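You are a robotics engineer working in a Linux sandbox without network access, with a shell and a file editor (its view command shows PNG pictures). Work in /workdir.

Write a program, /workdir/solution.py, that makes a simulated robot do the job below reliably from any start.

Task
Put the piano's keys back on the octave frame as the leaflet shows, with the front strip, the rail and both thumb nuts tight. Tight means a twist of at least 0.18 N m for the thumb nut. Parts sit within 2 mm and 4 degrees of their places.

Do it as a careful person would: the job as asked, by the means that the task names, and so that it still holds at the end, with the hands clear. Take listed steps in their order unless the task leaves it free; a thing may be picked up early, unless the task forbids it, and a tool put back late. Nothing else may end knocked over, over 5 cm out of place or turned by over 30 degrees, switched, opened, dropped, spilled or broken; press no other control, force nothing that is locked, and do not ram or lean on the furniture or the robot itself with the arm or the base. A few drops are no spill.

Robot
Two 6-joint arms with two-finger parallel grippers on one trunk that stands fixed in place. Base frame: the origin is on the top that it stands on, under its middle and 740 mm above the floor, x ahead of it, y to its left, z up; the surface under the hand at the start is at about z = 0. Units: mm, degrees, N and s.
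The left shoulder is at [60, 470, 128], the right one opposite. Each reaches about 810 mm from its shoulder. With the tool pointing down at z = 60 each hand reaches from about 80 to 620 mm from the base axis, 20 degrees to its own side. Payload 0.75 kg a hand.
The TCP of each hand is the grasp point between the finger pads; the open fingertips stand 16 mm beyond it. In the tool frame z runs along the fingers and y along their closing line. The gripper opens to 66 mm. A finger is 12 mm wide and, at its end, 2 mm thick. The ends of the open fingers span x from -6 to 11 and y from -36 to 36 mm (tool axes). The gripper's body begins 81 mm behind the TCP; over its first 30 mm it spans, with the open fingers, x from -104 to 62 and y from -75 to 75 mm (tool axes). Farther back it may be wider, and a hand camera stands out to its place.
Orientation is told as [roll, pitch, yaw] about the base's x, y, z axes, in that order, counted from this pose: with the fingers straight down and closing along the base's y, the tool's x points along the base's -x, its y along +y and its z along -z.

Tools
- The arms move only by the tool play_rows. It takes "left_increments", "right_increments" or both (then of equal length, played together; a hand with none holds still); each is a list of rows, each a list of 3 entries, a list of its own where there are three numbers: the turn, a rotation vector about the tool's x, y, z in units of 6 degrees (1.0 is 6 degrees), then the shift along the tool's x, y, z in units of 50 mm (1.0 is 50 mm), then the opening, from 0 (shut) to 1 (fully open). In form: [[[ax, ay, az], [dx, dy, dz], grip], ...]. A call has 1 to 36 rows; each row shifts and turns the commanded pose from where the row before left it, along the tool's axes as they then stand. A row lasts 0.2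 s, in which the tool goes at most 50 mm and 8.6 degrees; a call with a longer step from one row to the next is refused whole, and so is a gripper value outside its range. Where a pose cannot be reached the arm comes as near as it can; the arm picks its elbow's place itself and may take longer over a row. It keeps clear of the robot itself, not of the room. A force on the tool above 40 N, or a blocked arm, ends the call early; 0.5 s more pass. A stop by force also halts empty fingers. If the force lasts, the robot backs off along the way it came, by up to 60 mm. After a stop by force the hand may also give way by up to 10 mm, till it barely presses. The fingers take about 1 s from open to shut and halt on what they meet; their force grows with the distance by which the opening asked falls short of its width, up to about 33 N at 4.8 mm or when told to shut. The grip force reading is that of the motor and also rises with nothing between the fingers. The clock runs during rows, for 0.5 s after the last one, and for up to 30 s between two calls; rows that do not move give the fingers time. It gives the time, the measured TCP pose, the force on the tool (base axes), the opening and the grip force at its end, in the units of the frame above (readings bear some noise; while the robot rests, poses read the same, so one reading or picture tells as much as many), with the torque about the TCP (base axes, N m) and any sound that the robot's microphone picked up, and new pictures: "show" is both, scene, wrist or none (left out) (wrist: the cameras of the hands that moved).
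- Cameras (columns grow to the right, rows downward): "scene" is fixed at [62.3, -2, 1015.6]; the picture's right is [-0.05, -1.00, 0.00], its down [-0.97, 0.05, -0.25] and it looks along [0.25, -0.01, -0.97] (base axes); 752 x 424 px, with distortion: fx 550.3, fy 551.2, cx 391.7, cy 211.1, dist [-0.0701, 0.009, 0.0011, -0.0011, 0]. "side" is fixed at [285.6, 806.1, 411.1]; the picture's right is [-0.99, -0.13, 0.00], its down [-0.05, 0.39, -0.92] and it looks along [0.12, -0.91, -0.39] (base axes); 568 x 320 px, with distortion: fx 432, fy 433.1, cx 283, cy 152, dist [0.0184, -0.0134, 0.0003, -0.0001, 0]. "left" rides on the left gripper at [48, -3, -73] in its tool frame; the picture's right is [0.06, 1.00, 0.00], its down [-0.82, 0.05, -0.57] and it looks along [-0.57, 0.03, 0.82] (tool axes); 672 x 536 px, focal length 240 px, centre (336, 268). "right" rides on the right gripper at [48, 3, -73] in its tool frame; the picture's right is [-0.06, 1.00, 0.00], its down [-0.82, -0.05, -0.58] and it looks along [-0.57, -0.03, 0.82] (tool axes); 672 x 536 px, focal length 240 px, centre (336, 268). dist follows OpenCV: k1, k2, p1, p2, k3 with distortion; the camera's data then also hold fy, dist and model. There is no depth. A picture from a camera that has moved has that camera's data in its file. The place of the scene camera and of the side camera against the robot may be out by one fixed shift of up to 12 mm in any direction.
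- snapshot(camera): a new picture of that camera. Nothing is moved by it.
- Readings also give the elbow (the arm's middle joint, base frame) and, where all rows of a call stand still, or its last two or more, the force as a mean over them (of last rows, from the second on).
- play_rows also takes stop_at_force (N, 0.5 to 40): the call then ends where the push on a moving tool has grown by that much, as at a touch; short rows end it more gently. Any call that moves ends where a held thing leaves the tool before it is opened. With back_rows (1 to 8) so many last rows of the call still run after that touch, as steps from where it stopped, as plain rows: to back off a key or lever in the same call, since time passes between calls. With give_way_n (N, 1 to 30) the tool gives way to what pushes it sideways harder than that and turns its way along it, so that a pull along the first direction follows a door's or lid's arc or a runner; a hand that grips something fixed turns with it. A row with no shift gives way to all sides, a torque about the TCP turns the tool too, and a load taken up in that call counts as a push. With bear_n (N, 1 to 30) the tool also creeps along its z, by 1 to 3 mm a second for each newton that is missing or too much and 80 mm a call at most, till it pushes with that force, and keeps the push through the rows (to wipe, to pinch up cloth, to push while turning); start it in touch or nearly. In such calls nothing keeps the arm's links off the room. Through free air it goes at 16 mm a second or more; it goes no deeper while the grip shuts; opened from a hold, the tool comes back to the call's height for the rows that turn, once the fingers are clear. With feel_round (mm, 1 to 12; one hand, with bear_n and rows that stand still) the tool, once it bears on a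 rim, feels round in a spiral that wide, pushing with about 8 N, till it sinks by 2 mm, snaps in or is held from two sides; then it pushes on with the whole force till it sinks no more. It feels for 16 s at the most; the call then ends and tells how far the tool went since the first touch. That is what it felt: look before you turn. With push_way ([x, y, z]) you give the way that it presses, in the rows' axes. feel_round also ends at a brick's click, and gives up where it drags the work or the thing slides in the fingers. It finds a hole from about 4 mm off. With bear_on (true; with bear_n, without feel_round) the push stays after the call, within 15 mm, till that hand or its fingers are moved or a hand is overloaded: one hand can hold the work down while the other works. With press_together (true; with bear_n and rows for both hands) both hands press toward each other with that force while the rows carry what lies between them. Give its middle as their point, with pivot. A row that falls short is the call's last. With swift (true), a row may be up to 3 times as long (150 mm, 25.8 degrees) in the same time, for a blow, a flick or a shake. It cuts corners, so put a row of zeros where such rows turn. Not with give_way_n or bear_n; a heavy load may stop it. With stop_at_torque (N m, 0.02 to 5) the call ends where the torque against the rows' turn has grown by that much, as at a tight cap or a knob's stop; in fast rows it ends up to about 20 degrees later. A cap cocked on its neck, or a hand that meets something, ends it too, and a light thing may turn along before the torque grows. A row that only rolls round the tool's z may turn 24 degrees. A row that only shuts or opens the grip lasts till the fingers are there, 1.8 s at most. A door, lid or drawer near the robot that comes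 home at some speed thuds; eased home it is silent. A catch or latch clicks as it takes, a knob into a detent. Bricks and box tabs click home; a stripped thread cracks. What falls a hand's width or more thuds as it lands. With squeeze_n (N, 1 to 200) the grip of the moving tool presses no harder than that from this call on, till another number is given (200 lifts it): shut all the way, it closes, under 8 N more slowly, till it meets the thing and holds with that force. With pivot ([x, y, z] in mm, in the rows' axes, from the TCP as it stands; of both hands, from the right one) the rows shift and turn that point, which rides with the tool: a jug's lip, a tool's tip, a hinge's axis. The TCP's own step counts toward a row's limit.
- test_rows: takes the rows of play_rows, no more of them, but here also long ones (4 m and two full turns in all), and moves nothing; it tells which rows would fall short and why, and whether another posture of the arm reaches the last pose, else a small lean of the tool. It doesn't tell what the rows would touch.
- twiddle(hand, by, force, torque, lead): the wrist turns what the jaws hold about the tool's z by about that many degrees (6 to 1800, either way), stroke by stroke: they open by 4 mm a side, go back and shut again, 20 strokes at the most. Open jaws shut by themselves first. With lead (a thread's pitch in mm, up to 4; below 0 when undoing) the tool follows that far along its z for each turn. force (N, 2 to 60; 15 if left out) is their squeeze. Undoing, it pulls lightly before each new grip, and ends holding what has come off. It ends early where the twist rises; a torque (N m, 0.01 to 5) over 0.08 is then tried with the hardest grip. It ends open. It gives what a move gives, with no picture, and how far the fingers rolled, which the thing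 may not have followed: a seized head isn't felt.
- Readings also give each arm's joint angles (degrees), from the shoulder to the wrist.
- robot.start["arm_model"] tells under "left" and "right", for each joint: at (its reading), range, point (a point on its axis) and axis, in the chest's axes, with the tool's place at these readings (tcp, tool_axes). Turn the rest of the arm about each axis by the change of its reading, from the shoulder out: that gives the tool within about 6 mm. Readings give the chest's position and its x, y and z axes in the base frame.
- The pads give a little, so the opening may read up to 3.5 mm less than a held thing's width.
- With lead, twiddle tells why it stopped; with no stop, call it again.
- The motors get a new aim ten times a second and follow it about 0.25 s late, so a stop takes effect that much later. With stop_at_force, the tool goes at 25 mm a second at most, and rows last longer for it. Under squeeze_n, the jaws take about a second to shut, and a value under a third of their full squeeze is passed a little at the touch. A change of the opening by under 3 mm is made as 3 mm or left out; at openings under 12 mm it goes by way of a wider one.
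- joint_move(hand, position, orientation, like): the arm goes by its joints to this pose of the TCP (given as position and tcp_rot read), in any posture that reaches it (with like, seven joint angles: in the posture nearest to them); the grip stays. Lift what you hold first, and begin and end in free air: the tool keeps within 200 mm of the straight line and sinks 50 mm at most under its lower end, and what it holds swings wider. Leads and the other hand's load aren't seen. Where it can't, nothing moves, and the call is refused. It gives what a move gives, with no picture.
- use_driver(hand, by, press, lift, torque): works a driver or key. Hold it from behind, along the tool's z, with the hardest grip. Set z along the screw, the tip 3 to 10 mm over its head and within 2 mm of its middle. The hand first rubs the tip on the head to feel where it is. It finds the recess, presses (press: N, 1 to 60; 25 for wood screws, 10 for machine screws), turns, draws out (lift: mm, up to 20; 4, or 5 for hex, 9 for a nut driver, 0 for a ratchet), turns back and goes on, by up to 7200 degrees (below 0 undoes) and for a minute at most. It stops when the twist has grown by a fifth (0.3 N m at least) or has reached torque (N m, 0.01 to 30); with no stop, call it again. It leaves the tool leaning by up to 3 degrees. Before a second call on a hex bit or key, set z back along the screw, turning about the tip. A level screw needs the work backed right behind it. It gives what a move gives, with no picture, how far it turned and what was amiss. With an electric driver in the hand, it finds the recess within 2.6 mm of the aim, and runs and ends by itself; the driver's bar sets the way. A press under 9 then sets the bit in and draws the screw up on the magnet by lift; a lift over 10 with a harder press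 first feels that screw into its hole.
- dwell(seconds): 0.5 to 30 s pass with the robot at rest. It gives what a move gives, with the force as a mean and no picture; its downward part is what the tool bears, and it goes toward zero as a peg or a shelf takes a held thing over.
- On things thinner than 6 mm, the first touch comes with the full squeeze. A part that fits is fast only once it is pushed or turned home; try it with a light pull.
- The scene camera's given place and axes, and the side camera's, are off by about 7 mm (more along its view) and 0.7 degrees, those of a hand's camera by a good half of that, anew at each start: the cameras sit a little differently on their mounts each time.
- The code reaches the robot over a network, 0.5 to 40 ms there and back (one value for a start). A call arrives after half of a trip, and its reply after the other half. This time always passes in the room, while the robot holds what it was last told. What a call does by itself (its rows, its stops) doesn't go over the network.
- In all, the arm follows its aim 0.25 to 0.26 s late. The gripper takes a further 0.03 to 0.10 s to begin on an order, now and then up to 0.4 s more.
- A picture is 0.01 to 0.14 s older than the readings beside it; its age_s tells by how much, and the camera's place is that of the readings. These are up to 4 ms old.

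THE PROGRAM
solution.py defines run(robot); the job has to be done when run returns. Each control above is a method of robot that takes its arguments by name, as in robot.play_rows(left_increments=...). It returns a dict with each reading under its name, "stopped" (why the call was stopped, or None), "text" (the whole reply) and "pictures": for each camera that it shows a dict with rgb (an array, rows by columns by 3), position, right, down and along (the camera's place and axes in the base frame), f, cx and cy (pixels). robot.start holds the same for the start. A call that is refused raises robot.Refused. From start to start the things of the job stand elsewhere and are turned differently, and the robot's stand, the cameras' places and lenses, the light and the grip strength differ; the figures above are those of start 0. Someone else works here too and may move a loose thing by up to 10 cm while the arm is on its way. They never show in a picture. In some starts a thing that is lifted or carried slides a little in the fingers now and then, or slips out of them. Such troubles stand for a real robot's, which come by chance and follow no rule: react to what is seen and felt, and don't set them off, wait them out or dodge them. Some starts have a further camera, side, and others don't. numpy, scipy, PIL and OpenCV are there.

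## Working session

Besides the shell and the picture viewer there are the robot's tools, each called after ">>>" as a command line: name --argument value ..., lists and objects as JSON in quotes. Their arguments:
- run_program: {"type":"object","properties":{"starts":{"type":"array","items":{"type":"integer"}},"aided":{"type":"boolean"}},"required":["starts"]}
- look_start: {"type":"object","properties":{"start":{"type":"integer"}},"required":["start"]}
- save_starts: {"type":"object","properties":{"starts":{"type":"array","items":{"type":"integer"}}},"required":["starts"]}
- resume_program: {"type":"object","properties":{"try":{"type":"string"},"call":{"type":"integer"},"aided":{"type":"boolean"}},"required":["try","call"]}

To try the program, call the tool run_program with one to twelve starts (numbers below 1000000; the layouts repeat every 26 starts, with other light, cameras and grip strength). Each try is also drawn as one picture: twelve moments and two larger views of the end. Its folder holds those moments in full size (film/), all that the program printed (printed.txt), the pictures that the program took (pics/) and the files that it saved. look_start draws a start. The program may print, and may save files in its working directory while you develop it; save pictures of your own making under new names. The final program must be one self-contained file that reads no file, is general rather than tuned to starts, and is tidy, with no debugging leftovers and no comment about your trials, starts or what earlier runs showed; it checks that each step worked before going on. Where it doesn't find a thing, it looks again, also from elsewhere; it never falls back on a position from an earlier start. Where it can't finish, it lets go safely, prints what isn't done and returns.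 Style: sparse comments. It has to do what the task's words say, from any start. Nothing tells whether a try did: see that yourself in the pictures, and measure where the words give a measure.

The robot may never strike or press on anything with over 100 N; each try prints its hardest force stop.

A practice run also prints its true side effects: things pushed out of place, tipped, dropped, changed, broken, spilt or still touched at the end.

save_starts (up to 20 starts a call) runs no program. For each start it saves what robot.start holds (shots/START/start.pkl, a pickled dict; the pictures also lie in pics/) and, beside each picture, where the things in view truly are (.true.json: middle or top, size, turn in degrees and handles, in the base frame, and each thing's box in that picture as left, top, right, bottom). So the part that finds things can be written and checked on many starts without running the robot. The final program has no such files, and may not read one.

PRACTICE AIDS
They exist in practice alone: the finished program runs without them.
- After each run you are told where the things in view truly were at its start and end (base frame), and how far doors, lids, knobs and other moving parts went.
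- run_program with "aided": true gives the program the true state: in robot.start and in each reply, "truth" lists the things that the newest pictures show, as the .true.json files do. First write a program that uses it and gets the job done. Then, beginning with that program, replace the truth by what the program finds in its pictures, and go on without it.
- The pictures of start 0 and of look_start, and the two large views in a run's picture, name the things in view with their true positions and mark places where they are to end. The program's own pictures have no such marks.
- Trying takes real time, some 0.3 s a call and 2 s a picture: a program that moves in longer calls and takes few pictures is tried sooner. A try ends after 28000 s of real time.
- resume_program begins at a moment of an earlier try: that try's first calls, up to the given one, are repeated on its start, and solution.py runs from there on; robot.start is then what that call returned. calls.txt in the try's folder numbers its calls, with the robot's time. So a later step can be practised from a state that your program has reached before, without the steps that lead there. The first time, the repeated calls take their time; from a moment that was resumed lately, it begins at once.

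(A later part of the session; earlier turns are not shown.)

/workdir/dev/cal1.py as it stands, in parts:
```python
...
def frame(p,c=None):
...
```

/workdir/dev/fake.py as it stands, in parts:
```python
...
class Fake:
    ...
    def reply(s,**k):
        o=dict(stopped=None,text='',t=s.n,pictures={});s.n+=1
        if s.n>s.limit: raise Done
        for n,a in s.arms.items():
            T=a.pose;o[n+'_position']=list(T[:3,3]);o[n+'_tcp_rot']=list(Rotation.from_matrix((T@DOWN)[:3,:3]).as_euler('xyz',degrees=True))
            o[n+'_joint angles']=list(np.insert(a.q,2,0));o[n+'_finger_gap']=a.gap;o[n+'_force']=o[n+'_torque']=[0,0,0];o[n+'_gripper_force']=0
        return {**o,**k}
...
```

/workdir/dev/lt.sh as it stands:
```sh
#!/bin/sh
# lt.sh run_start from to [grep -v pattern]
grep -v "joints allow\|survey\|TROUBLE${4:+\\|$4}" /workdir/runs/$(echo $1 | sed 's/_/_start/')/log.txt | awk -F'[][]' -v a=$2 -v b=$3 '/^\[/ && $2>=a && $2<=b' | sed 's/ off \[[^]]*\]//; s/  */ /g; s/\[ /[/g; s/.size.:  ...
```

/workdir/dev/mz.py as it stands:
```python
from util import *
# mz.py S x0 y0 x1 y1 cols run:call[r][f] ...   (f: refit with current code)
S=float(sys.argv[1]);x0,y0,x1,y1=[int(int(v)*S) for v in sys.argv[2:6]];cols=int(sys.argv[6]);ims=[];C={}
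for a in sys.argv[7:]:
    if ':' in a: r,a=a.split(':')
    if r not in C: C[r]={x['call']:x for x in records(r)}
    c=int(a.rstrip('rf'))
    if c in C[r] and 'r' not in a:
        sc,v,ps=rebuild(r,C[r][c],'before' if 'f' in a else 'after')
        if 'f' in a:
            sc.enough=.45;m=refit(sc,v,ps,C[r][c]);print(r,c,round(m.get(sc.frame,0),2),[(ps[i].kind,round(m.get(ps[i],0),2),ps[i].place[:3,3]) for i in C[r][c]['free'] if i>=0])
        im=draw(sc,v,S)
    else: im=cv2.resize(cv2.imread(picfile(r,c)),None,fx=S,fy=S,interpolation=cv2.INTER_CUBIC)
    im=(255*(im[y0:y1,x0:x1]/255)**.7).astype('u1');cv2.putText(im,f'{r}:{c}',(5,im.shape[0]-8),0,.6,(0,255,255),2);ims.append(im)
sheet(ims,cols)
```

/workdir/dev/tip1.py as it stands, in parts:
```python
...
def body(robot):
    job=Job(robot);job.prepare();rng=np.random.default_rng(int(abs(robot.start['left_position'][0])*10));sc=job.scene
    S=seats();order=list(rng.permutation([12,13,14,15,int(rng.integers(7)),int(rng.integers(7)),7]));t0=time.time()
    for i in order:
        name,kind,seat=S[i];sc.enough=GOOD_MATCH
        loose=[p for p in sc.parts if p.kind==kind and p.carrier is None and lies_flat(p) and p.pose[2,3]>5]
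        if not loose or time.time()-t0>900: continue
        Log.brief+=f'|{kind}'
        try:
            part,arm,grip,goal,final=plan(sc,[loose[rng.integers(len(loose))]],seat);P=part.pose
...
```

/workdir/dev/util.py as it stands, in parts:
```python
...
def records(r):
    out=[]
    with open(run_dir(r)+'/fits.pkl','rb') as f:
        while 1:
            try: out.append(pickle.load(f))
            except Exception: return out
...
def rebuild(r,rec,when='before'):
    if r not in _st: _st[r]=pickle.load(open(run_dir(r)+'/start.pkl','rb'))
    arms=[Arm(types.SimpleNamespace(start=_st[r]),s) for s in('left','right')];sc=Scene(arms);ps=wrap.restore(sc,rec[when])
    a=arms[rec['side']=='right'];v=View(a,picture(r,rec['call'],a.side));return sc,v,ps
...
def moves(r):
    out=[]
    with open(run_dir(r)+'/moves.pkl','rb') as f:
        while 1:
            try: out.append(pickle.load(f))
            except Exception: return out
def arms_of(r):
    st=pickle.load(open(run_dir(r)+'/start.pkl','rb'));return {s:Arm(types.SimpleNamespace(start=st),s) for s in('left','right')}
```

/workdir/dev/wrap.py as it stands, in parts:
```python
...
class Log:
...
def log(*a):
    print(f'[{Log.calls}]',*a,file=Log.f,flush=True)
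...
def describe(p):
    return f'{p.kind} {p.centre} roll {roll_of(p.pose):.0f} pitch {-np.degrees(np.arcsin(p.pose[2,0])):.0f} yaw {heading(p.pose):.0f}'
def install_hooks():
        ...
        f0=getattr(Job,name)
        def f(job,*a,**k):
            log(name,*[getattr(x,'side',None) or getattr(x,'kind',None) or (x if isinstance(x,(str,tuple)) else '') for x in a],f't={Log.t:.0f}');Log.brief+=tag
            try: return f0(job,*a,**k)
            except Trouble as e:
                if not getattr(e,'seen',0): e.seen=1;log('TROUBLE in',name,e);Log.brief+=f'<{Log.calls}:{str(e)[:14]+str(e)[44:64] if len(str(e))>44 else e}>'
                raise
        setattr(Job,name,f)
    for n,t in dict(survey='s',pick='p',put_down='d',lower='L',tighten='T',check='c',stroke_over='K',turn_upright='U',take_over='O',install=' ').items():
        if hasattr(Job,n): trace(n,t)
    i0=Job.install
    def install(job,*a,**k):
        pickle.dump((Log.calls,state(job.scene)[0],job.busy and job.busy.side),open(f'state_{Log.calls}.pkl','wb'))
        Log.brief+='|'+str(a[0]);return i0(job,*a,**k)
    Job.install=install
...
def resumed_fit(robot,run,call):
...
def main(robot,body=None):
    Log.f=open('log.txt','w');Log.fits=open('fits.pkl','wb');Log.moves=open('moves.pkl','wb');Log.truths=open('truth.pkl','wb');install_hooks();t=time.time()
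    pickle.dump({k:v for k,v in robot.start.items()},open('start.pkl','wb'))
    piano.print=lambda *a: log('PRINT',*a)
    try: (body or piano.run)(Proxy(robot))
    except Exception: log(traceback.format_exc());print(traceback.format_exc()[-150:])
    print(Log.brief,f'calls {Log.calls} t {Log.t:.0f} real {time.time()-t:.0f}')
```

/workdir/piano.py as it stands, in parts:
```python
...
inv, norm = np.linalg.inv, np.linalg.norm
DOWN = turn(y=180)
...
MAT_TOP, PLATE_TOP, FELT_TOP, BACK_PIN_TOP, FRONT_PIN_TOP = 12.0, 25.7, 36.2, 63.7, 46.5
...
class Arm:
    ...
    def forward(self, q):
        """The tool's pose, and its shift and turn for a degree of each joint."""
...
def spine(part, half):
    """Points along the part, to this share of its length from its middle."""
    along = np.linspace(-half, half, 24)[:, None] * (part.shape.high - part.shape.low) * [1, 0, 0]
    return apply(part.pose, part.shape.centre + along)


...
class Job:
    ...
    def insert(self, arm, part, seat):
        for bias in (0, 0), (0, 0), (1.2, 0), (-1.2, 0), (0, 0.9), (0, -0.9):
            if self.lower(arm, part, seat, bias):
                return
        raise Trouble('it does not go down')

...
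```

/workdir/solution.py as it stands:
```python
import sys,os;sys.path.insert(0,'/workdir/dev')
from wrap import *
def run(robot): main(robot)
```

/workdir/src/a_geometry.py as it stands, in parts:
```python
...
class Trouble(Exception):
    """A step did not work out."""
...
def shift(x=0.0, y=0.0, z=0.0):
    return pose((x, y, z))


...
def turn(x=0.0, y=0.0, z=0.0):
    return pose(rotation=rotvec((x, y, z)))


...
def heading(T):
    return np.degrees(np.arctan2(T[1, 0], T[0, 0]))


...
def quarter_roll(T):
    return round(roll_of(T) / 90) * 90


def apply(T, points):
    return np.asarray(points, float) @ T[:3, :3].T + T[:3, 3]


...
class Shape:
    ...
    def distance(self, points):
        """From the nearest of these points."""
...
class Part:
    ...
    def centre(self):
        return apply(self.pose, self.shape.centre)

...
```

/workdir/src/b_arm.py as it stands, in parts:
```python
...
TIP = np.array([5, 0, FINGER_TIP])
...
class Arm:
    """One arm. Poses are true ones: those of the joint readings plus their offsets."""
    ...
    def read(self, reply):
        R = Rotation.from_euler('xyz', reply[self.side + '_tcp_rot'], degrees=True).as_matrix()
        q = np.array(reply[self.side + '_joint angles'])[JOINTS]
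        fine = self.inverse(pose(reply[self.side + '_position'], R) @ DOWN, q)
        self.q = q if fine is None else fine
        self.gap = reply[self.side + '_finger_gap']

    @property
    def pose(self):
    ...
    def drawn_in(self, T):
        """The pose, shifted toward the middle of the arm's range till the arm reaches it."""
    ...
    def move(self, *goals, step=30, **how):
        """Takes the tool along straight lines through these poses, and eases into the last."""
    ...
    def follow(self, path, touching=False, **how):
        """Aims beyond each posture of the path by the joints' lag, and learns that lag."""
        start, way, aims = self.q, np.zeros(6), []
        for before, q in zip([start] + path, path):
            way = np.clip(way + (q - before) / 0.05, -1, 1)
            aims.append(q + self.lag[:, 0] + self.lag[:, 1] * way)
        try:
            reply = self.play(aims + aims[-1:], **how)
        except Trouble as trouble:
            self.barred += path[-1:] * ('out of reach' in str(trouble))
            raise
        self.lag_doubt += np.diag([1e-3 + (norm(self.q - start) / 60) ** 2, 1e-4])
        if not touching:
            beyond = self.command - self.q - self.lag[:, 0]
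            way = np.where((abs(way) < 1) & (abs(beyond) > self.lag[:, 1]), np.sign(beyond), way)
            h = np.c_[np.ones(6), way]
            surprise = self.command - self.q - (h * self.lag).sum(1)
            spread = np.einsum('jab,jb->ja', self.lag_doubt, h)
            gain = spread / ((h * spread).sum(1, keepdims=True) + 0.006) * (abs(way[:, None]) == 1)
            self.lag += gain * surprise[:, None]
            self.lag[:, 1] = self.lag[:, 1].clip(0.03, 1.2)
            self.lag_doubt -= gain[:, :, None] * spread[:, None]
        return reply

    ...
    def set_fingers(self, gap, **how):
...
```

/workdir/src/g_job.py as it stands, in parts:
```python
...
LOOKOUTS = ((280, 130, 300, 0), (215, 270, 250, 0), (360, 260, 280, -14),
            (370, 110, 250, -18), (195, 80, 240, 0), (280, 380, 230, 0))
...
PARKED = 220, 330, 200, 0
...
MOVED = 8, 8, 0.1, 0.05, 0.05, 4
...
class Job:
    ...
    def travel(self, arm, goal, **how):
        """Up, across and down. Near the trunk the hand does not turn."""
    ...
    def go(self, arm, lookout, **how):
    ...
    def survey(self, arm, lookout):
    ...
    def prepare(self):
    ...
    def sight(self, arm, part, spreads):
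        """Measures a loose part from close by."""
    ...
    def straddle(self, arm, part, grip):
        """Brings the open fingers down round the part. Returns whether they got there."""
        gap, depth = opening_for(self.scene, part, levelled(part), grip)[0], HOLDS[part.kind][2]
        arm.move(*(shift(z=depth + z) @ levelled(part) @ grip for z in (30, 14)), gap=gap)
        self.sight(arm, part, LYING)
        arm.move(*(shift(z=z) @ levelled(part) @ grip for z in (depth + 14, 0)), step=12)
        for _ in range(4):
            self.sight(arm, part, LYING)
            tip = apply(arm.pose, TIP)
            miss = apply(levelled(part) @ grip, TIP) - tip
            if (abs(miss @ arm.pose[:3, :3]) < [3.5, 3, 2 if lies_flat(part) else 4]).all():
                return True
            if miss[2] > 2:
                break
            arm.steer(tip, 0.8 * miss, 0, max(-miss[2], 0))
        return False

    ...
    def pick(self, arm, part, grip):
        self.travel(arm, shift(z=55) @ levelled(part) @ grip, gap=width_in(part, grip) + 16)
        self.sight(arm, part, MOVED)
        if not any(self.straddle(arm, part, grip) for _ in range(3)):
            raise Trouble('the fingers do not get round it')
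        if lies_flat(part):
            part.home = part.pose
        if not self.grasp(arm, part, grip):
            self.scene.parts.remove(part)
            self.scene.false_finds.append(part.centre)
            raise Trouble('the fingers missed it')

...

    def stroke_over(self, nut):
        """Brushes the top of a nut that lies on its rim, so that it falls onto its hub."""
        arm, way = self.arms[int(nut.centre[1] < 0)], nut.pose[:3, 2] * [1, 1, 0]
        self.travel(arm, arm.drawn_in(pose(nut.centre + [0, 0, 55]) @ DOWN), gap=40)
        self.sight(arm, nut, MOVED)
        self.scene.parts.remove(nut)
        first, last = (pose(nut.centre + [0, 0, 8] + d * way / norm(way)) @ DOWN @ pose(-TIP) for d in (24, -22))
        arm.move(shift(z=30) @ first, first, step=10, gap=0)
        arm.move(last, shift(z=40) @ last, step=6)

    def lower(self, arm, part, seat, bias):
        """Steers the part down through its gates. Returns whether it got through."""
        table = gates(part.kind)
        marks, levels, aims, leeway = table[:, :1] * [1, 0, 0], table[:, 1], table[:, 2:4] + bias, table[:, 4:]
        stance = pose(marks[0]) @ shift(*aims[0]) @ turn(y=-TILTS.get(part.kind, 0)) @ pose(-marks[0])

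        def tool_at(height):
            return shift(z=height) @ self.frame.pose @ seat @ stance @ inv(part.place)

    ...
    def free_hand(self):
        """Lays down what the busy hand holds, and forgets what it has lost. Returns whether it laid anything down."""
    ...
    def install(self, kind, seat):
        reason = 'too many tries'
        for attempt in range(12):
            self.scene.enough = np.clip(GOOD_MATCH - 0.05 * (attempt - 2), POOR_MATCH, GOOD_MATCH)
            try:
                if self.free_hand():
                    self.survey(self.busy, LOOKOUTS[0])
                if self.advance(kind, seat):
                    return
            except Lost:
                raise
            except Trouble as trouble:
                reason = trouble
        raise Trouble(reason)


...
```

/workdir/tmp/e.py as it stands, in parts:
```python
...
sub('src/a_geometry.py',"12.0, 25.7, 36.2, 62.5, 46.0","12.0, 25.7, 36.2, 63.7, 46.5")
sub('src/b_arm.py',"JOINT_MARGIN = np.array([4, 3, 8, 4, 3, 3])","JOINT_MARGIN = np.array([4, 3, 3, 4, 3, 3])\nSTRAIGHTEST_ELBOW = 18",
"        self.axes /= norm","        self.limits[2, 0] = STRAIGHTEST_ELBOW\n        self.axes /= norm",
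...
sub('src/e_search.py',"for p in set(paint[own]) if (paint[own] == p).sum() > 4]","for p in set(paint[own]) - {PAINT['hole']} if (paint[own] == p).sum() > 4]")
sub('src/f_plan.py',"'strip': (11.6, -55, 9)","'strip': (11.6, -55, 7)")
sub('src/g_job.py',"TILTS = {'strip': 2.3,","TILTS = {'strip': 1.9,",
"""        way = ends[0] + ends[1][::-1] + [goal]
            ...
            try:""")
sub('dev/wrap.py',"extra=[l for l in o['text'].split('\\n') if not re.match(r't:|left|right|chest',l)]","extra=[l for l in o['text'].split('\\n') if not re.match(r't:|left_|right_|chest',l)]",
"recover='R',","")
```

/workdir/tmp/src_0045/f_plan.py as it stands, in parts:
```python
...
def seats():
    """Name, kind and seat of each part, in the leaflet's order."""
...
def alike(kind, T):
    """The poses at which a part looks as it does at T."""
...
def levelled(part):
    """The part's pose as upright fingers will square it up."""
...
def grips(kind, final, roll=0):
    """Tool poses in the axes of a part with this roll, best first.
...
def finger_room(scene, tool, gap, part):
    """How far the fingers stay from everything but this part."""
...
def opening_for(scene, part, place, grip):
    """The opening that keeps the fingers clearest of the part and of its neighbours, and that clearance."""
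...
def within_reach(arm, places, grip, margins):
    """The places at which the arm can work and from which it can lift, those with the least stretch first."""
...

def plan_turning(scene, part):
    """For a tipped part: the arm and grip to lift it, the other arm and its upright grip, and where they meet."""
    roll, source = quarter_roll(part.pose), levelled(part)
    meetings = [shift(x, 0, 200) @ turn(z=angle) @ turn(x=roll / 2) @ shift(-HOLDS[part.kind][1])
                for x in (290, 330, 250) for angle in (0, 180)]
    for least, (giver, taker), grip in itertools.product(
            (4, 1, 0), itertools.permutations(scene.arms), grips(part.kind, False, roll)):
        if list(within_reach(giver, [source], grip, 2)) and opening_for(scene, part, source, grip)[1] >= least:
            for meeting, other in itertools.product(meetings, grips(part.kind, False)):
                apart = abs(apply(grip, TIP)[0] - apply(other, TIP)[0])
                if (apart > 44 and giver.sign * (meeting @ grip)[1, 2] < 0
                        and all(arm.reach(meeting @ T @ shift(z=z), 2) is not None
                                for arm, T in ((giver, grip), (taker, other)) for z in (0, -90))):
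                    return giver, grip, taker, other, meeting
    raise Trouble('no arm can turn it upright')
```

```bash
cd /workdir/dev; export OMP_NUM_THREADS=1; python - <<'P'
from util import *
import re
for d in sorted(glob.glob('/workdir/runs/03[56]_*')):
    r=d.split('/')[-1].replace('start','');M=moves(r);F=np.array([norm(m[9]) for m in M]);Z=np.array([m[9][2] for m in M])
    big=[(m[0],len(m[4]),m[9].round().tolist()) for m in M if norm(m[9])>17]
    print(r,np.percentile(F,[50,90,99]).round(),np.percentile(Z,[1,50,99]).round(),len(big),big[:5])
P
dev=1; cd ..; python - <<'P'
import sys;sys.path.insert(0,'/workdir/dev')
from util import *
a=arms_of('036_582')['left']
for m in moves('036_582'):
    if 729<=m[0]<=744: print(m[0],len(m[4]),'lag',m[6].T,'tip',a.forward(m[5]+m[7])[0][:3,3],'cmd',a.forward(m[4][-1]+m[7])[0][:3,3],m[9],m[8])
P
```

```text
035_558 [ 3.00  8.00 15.00] [-5.00  2.00  6.00] 1 [(537, 15, [13.0, -12.0, 1.0])]
035_559 [ 3.00  7.00 14.00] [-4.00  2.00 13.00] 0 []
035_560 [ 3.00  7.00 14.00] [-4.00  2.00  6.00] 0 []
035_561 [ 3.00  6.00 11.00] [-4.00  2.00  5.00] 0 []
035_562 [ 3.00  7.00 12.00] [-4.00  2.00  7.00] 2 [(260, 8, [-2.0, 2.0, 18.0]), (262, 3, [-4.0, 7.0, 31.0])]
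035_563 [ 3.00  8.00 16.00] [-4.00  2.00  5.00] 2 [(281, 7, [8.0, 16.0, 1.0]), (287, 2, [7.0, 16.0, 1.0])]
035_564 [ 3.00  7.00 15.00] [-4.00  2.00 15.00] 0 []
035_565 [ 3.00  5.00 10.00] [-5.00  2.00  6.00] 0 []
035_566 [ 3.00  8.00 15.00] [-4.00  2.00  7.00] 0 []
035_567 [ 3.00  7.00 13.00] [-4.00  2.00  8.00] 2 [(449, 2, [-1.0, -3.0, 20.0]), (500, 22, [12.0, 12.0, 2.0])]
035_568 [ 3.00  8.00 14.00] [-4.00  2.00  8.00] 0 []
035_569 [ 3.00  8.00 15.00] [-4.00  2.00  5.00] 0 []
036_562 [ 3.00  6.00 11.00] [-4.00  2.00  5.00] 0 []
036_568 [ 3.00  6.00 14.00] [-4.00  2.00  7.00] 0 []
036_570 [ 3.00  7.00 16.00] [-4.00  2.00  6.00] 0 []
036_571 [3.00 5.00 9.00] [-4.00  2.00  6.00] 0 []
036_572 [ 3.00  5.00 14.00] [-4.00  2.00  6.00] 1 [(306, 2, [8.0, 16.0, 1.0])]
036_574 [ 3.00  8.00 15.00] [-4.00  2.00 10.00] 0 []
036_576 [ 3.00  9.00 15.00] [-4.00  2.00  6.00] 0 []
036_578 [ 4.00 36.00 37.00] [-5.00  3.00 37.00] 11 [(41, 8, [-7.0, 2.0, 35.0]), (48, 8, [-6.0, 2.0, 35.0]), (55, 8, [-7.0, 3.0, 35.0]), (62, 8, [-7.0, 3.0, 38.0]), (69, 8, [-8.0, 2.0, 35.0])]
036_580 [ 3.00  7.00 14.00] [-4.00  2.00 11.00] 0 []
036_582 [ 3.00  8.00 16.00] [-4.00  2.00  7.00] 1 [(731, 1, [13.0, -19.0, -3.0])]
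036_585 [ 3.00  5.00 12.00] [-4.00  2.00  6.00] 0 []
036_588 [3.00 5.00 9.00] [-5.00  2.00  6.00] 0 []
729 2 lag [[ 0.28 -2.69  3.46  0.49 -1.67 -1.40]
 [ 0.38  0.57  0.09  0.11  0.03  0.22]] tip [357.01  -6.35  87.55] cmd [350.82  -6.89  98.76] [-0.80  1.70 -0.60] 26.2
731 1 lag [[ 0.28 -2.69  3.46  0.49 -1.67 -1.40]
 [ 0.38  0.57  0.09  0.11  0.03  0.22]] tip [353.87  -7.81  87.40] cmd [350.69  -6.98  98.76] [ 12.60 -18.70  -3.00] 25.8
732 2 lag [[ 0.28 -2.69  3.46  0.49 -1.67 -1.40]
 [ 0.38  0.57  0.09  0.11  0.03  0.22]] tip [352.30  -5.21  90.19] cmd [350.69  -6.98  98.76] [ 4.60 -5.60 -1.10] 39.8
733 5 lag [[ 0.28 -2.69  3.46  0.49 -1.67 -1.40]
 [ 0.38  0.57  0.09  0.11  0.03  0.22]] tip [346.91  -0.28 106.82] cmd [346.19  -3.69 117.39] [ 1.10 -0.50 -2.20] 39.8
736 7 lag [[ 0.28 -1.72  0.83  0.26 -0.46 -1.40]
 [ 0.38  0.76  0.61  0.21  0.27  0.22]] tip [353.90 -10.01 109.19] cmd [356.66  -6.51 109.09] [ 3.20 -6.20  1.10] 43.9
738 5 lag [[-0.04 -0.80  0.66  0.25 -0.36 -1.14]
 [ 0.38  0.58  0.57  0.21  0.25  0.22]] tip [355.04  -6.70  85.37] cmd [358.44  -3.92  91.77] [  6.60 -12.00   2.00] 43.9
740 2 lag [[-0.04 -0.80  0.66  0.25 -0.36 -1.14]
 [ 0.38  0.58  0.57  0.21  0.25  0.22]] tip [355.39  -4.80  86.70] cmd [359.57  -4.79  98.43] [ 2.90 -4.30 -2.80] 43.9
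742 2 lag [[-0.04 -0.80  0.66  0.25 -0.36 -1.14]
 [ 0.38  0.58  0.57  0.21  0.25  0.22]] tip [356.44  -5.11  90.25] cmd [360.56  -6.97 103.92] [ 0.20 -1.10 -3.00] 43.9
744 1 lag [[-0.04 -0.80  0.66  0.25 -0.36 -1.14]
 [ 0.38  0.58  0.57  0.21  0.25  0.22]] tip [357.22  -6.56  93.30] cmd [360.80  -8.97 105.83] [ 0.40 -0.70 -3.70] 43.9
```

```bash
cd /workdir; python - <<'P'
def sub(f,a,b):
    s=open(f).read();assert s.count(a)==1,(f,a,s.count(a));open(f,'w').write(s.replace(a,b))
sub('src/b_arm.py',"""        self.gap = reply[self.side + '_finger_gap']
""","""        self.gap = reply[self.side + '_finger_gap']
        self.landed = reply[self.side + '_force'][2] > 18
""")
sub('src/b_arm.py',"""        if not touching:
""","""        if not touching and not self.landed:
""")
sub('src/f_plan.py',"""def plan_turning(scene, part):
""","""def plan_push(scene, part):
    \"\"\"An arm and its way, along which shut fingers swing an end of the part to where it can be gripped.\"\"\"
    shape, source, best, most = part.shape, levelled(part), None, 0
    along, length = shape.points[:, 0], np.ptp(shape.points[:, 0])
    for T, (x, back), aside in itertools.product(
            alike(part.kind, source), ((along.min(), 0), (along.max(), 180)), (30, -30, 16, -16)):
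        end = pose(apply(T, shape.points[abs(along - x) < 2]).mean(0)) @ turn(z=heading(T) + back)
        swing = end @ shift(25, aside) @ turn(z=-np.degrees(aside / max(length, 100))) @ inv(end)
        footprint = apply(inv(scene.frame.pose) @ swing, spine(part, 0.5)) * [1, 1, 0] + [0, 0, MAT_TOP]
        if scene.frame.shape.distance(footprint) == 0:
            continue
        for arm, side in itertools.product(scene.arms, (90, -90)):
            way = [end @ shift(*at, -2) @ turn(z=side) @ DOWN @ pose(-TIP) for at in ((-15, 0), (-2, 0), (19, aside))]
            if all(list(within_reach(arm, [U], np.eye(4), 2)) and finger_room(scene, U, 0, part) > 1 for U in way[::2]):
                room = max(opening_for(scene, part, swing @ T, grip)[1]
                           for grip in grips(part.kind, False, quarter_roll(T))[:10])
                if room > most:
                    best, most = (arm, way), room
                break
    return best


def plan_turning(scene, part):
""")
sub('src/g_job.py',"""            if miss[2] > 2:
                break
""","""            if arm.landed:
                self.make_room(part)
            if arm.landed or miss[2] > 2:
                break
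""")
sub('src/g_job.py',"""        self.sight(arm, part, MOVED)
        if not any(""","""        self.sight(arm, part, MOVED)
        if opening_for(self.scene, part, levelled(part), grip)[1] < 1:
            self.make_room(part)
        if not any(""")
sub('src/g_job.py',"""        self.scene.parts.remove(nut)
        first, last = (pose(nut.centre + [0, 0, 8] + d * way / norm(way)) @ DOWN @ pose(-TIP) for d in (24, -22))
        arm.move(shift(z=30) @ first, first, step=10, gap=0)
        arm.move(last, shift(z=40) @ last, step=6)
""","""        self.push(arm, nut, [pose(nut.centre + [0, 0, 8] - TIP * [-1, 0, -1] + d * way / norm(way)) @ DOWN
                             for d in (24, -22)])
""")
s=open('src/g_job.py').read()
a=s.index("    def stroke_over(");b=s.index("    def lower(")
s=s[:a]+'''    def push(self, arm, part, way):
        """Takes the shut fingers along the way. The part has to be found anew."""
        self.scene.parts.remove(part)
        arm.move(shift(z=30) @ way[0], way[0], step=10, gap=0)
        arm.move(*way[1:], shift(z=40) @ way[-1], step=6)

    def make_room(self, part):
        """Pushes a hemmed-in part clear if there is a way to, which ends this try."""
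        found = plan_push(self.scene, part)
        if found:
            arm, way = found
            self.travel(arm, shift(z=50) @ way[0])
            self.push(arm, part, way)
            raise Trouble('there is no room for the fingers')

    def stroke_over(self, nut):
        """Brushes the top of a nut that lies on its rim, so that it falls onto its hub."""
        arm, axis = self.arms[int(nut.centre[1] < 0)], nut.pose[:3, 2] * [1, 1, 0]
        self.travel(arm, arm.drawn_in(pose(nut.centre + [0, 0, 55]) @ DOWN), gap=40)
        self.sight(arm, nut, MOVED)
        tips = (nut.centre + [0, 0, 8] + d * axis / norm(axis) for d in (24, -22))
        self.push(arm, nut, [pose(tip) @ DOWN @ pose(-TIP) for tip in tips])

'''+s[b:]
s=s.replace("for attempt in range(12):","for attempt in range(16):")
open('src/g_job.py','w').write(s)
sub('dev/wrap.py',"stroke_over='K',","stroke_over='K',make_room='M',push='P',")
P
./build.sh; cd dev; export OMP_NUM_THREADS=1; python - <<'P'
from util import *
r='036_578'
rec=[x for x in records(r) if x['call']==38][-1];sc,v,ps=rebuild(r,rec,'after')
C=[p for p in ps if p.kind=='C'][0]
print([wrap.describe(p) for p in ps if p.kind in('nut','strip','B','G','C')])
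t=time.time();arm,way=plan_push(sc,C);print(arm.side,[(apply(T,TIP),heading(T)) for T in way],time.time()-t)
P
cat > drop2.py <<'P'
import sys,os;sys.path.insert(0,'/workdir/dev')
from wrap import *
class Finished(Exception): pass
def body(robot):
    job=Job(robot);job.prepare();rng=np.random.default_rng(int(abs(robot.start['left_position'][0])*10)+SEED)
    send0=Arm.send;D=dict(k=None,left=0);t0=time.time()
    def send(a,rows,**how):
        if D['k']:
            k=min(D['k'],len(rows)-2);D['k']=None;a.opening=(a.gap+14)/66
            rows=[r if i<k-1 else [r[0],r[1],a.opening] for i,r in enumerate(rows[:k+1])]
            send0(a,rows,**how);a.command=a.q.copy();a.set_fingers(0);log('DROP',k,a.pose[:3,3]);raise Trouble(f'D{k}')
        return send0(a,rows,**how)
    Arm.send=send;pick0=Job.pick
    def pick(job,arm,part,grip):
        pick0(job,arm,part,grip)
        if D['left'] and rng.random()<.75:
            D['left']-=1;D['k']=int(rng.integers(3,8) if rng.random()<.8 else rng.integers(8,18))
    Job.pick=pick
    def tighten(*a): raise Finished
    Job.tighten=tighten
    for name,kind,seat in seats():
        D['left']=1
        if time.time()-t0>3200: break
        try: job.install(kind,seat)
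        except Finished: job.free_hand();job.survey(job.busy,LOOKOUTS[0])
        except Trouble as e: log('STOP',e);Log.brief+='STOP';break
    D['k']=None;job.free_hand();job.go(job.busy,PARKED)
    Log.brief=re.sub(r'<\d+:there is no room[^>]*>','!',re.sub(r'^s+','',Log.brief)).replace('pLc','.').replace('black','b')
SEED=0
def run(robot): main(robot,body)
P
cat > res578.py <<'P'
import sys,os;sys.path.insert(0,'/workdir/dev')
from wrap import *
def body(robot):
    job=resumed_fit(robot,'036_start578',36);Log.last=''
    job.install(*seats()[0][1:]);job.install(*seats()[4][1:]);job.go(job.busy,PARKED)
def run(robot): main(robot,body)
P
cp res578.py ../solution.py; sed -n 34,38p ../runs/036_start578/calls.txt | cut -c1-100
```

```text
['B [324.04 244.81  21.89] roll -0 pitch 0 yaw -5', 'nut [198.32 225.88  21.01] roll -0 pitch -0 yaw 4', 'nut [203.76 290.66  21.01] roll -0 pitch -0 yaw 4', 'G [332.65 345.38  21.90] roll -0 pitch -0 yaw -5', 'strip [473.70 231.53  24.88] roll -0 pitch 0 yaw 85', 'C [331.08 324.94  25.44] roll -90 pitch 2 yaw -2']
left [(array([216.62, 330.26,  26.47]), np.float64(-92.14747399984678)), (array([229.61, 329.78,  26.47]), np.float64(-92.14747399984678)), (array([249.47, 299.01,  26.47]), np.float64(-92.14747399984678))] 0.37224411964416504
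34 76.0 s snapshot
35 78.4 s play_rows
36 78.4 s snapshot
37 96.2 s play_rows
38 96.2 s snapshot
```

>>> resume_program --try "036_start578" --call 36

```text
start 578: the program ran to its end; ended at 385 s after 127 calls; force stops 0; side effects: none; picture: runs/037_start578/film.png
truly, at the start (base frame, mm): octave frame middle [289.0, -13.0, 48.0], turned -95.0 degrees; red-dot key middle [334.0, 299.0, 22.0], turned -95.0 degrees; black piano key middle [287.0, -272.0, 28.0], turned -95.0 degrees; orange-dot key middle [294.0, -174.0, 22.0], turned -95.0 degrees; black piano key middle [283.0, -314.0, 28.0], turned -95.0 degrees; yellow-dot key middle [325.0, 200.0, 22.0], turned -95.0 degrees; green-dot key middle [290.0, -224.0, 22.0], turned -95.0 degrees; black piano key middle [280.0, -356.0, 28.0], turned -95.0 degrees; blue-dot key middle [338.0, 349.0, 22.0], turned -95.0 degrees; black piano key middle [407.0, -268.0, 28.0], turned -5.0 degrees; purple-dot key middle [321.0, 150.0, 22.0], turned -95.0 degrees; black piano key middle [449.0, -271.0, 28.0], turned -5.0 degrees; pink-dot key middle [329.0, 249.0, 22.0], turned -95.0 degrees; front strip middle [479.0, 237.0, 25.0], turned -95.0 degrees; key rail middle [457.0, -27.0, 19.0], turned -95.0 degrees; thumb nut middle [208.0, 295.0, 21.0], turned -95.0 degrees
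truly, at the end (base frame, mm): octave frame middle [289.0, -13.0, 48.0], turned -95.0 degrees; red-dot key middle [303.0, 56.0, 46.0], turned -95.0 degrees; black piano key middle [287.0, -272.0, 28.0], turned -95.0 degrees; orange-dot key middle [294.0, -174.0, 22.0], turned -95.0 degrees; black piano key middle [283.0, -314.0, 28.0], turned -95.0 degrees; yellow-dot key middle [325.0, 200.0, 22.0], turned -95.0 degrees; green-dot key middle [290.0, -224.0, 22.0], turned -95.0 degrees; black piano key middle [280.0, -356.0, 28.0], turned -95.0 degrees; blue-dot key middle [295.0, -37.0, 46.0], turned -95.0 degrees; black piano key middle [407.0, -268.0, 28.0], turned -5.0 degrees; purple-dot key middle [321.0, 150.0, 22.0], turned -95.0 degrees; black piano key middle [449.0, -271.0, 28.0], turned -5.0 degrees; pink-dot key middle [329.0, 249.0, 22.0], turned -95.0 degrees; front strip middle [479.0, 237.0, 25.0], turned -95.0 degrees; key rail middle [457.0, -27.0, 19.0], turned -95.0 degrees; thumb nut middle [208.0, 295.0, 21.0], turned -95.0 degrees
|C ssssssEUpMP<63:there is no room for the fingers>sEUpOdspLc|G pLc calls 163 t 385 real 509
```

```bash
cd /workdir; dev/lt.sh 037_578 56 110; export OMP_NUM_THREADS=1; python dev/mz.py 0.8 0 0 672 400 3 037_578:59 037_578:65 037_578:71 037_578:73 037_578:75 037_578:77 2>&1 | tail -3
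```

```text
[56] fit l fr 0.70 [335.1 389.2 201.5]
[58] fit l fr 0.70 [329.7 325.8 199.7]
[58] FALLEN C 3 -> C [331.5 324.2 24.2] r -90 p 1 y -2 18s
[58] m0.94 sh0.71 ex0.64 n4217 C [331.5 324.2 24.2] r -90 p 1 y -2
[58] m0.94 sh0.71 ex0.64 n4215 C [331.5 324.2 24.1] r -90 p 1 y -2
[58] m0.87 sh0.69 ex0.61 n4097 C [330.7 323.9 17.7] r 93 p -1 y 177
[58] turn_upright C t=160
[58] pick left C t=160
[60] fit l fr 0.00 C 0.95 [303.9 324.1 91.1]
[60] make_room C t=181
[61] push left C t=186
[66] fit l fr 0.91 [230.2 304.3 241.4]
[66] FALLEN C 1 -> C [339.6 315.3 48.3] r 92 p -5 y -175 12s
[66] m0.94 sh0.77 ex0.67 n566 C [339.6 315.3 48.3] r 92 p -5 y -175
[66] m0.93 sh0.79 ex0.69 n537 C [341.7 315.8 43.1] r 90 p -4 y -175
[66] m0.92 sh0.77 ex0.67 n545 C [341.1 314.4 51.1] r -90 p -8 y -175
[68] fit l fr 0.89 [385 250.8 198.4]
[70] fit l fr 0.71 [345.4 380.3 201]
[72] fit l fr 0.74 [339.3 317.7 200.7]
[72] FALLEN C 3 -> C [351.1 315.8 24.4] r -90 p 1 y 5 18s
[72] m0.97 sh0.81 ex0.74 n4145 C [351.1 315.8 24.4] r -90 p 1 y 5
[72] m0.96 sh0.81 ex0.74 n4134 C [351.1 315.8 24.3] r -90 p 1 y 5
[72] m0.95 sh0.81 ex0.74 n4134 C [351.1 315.8 24.2] r -90 p 1 y 5
[72] turn_upright C t=222
[72] pick left C t=222
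[74] fit l fr 0.00 C 0.94 [323.9 311.2 91.7]
[76] fit l fr 0.00 C 0.88 [322.5 314.3 62.9]
[78] fit l fr 0.00 C 0.85 [322.8 313.1 36.8]
[81] take_over right C t=258
[84] fit r fr 0.96 C 0.95 hand [-78.6 4.3 93.2] [0.7 0.5 1.1] [264.4 -81 271.4]
[84] C offered 0.95 [7.6 -4.3 -85.3] 
[86] fit r fr 0.96 C 0.94 hand [-74.7 2.9 48.4] [-0.9 -0.6 0.5] [260.8 -47.5 241.4]
[86] C offered 0.94 [3.7 -2.9 -40.6] 
[88] fit r fr 0.95 C 0.92 hand [-73.1 0.3 28.1] [-0.2 -0.2 0.2] [259.3 -31.2 229.1]
[88] C offered 0.92 [2.1 -0.3 -20.3] 
[90] fit r fr 0.95 C 0.91 hand [-73.9 1.6 8.5] [-0.5 -0 -0.6] [260 -18.7 214.3]
[90] C offered 0.91 [2.9 -1.6 -0.7] 
[96] put_down right C t=292
[98] fit r fr 0.71 C 1.00 hand [-71.4 0.1 7.8] [-0.2 -0.3 -0.1] [131 31.2 48.4]
[100] fit r fr 0.73 C 1.00 hand [-71.4 0 7.8] [-0.2 -0.3 -0.1] [130.7 29.9 32.4]
[105] fit r fr 0.97 [278.9 -132.3 305.7]
[105] pick left C t=311
[108] fit l fr 0.82 C 1.00 [130.6 9.5 79.9]
[110] fit l fr 0.79 C 1.00 [132.4 5.6 50]
             ~~~~~~~~~~^^^^^^^^^^^^^^^^^^^^^^^^^^^^^^^^^^^^^^^^^^^^^^^^^^^^^^^^^^^^^^^^^^^^^^^
cv2.error: OpenCV(4.12.0) /io/opencv/modules/imgproc/src/resize.cpp:4208: error: (-215:Assertion failed) !ssize.empty() in function 'resize'
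```

View /workdir/runs/037_start578/film.png

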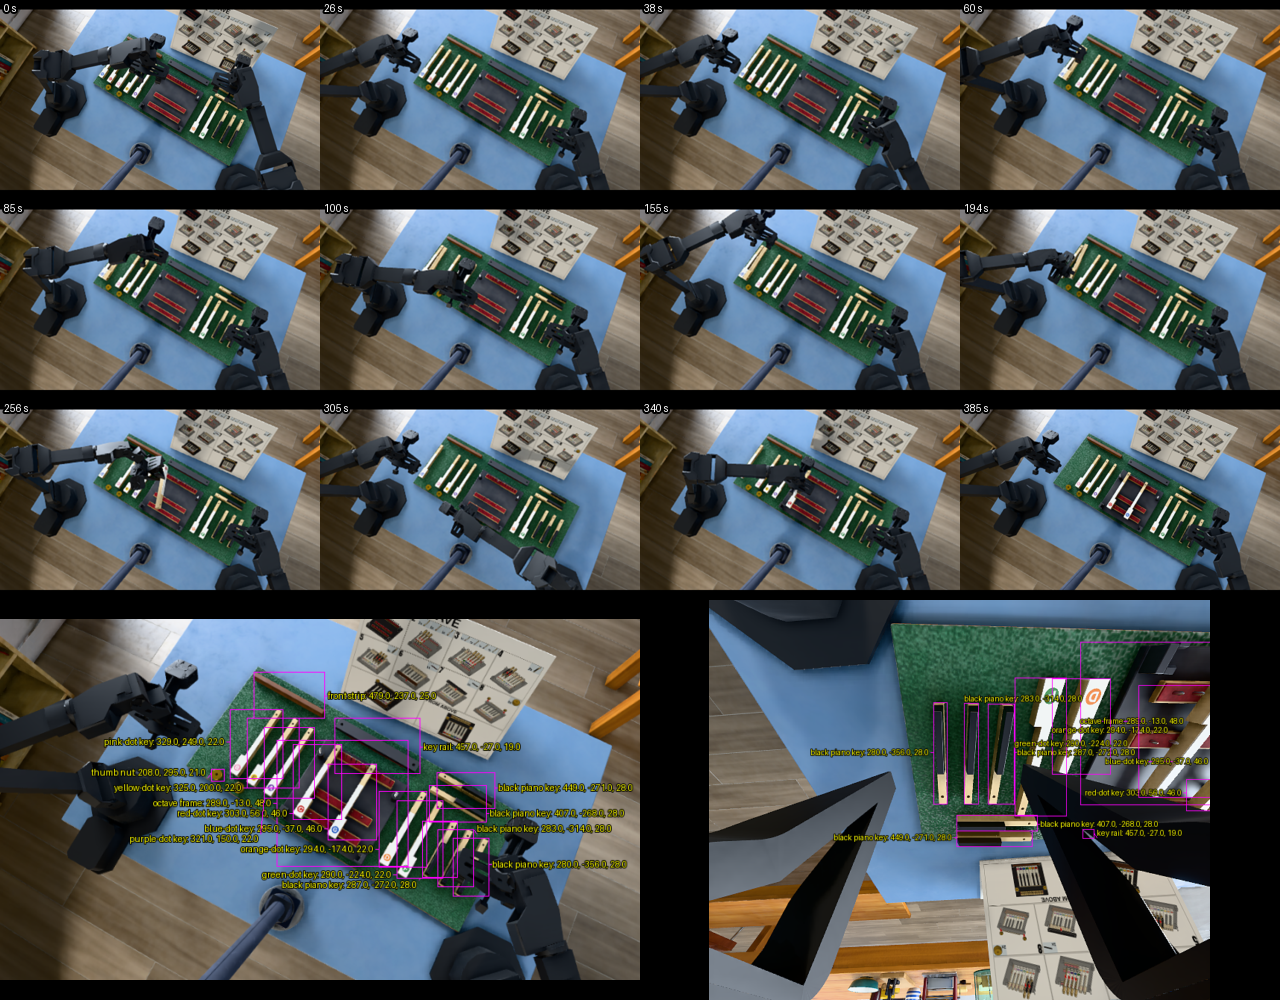

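```bash
cd /workdir; cp dev/drop2.py solution.py
```

```text
(no output)
```

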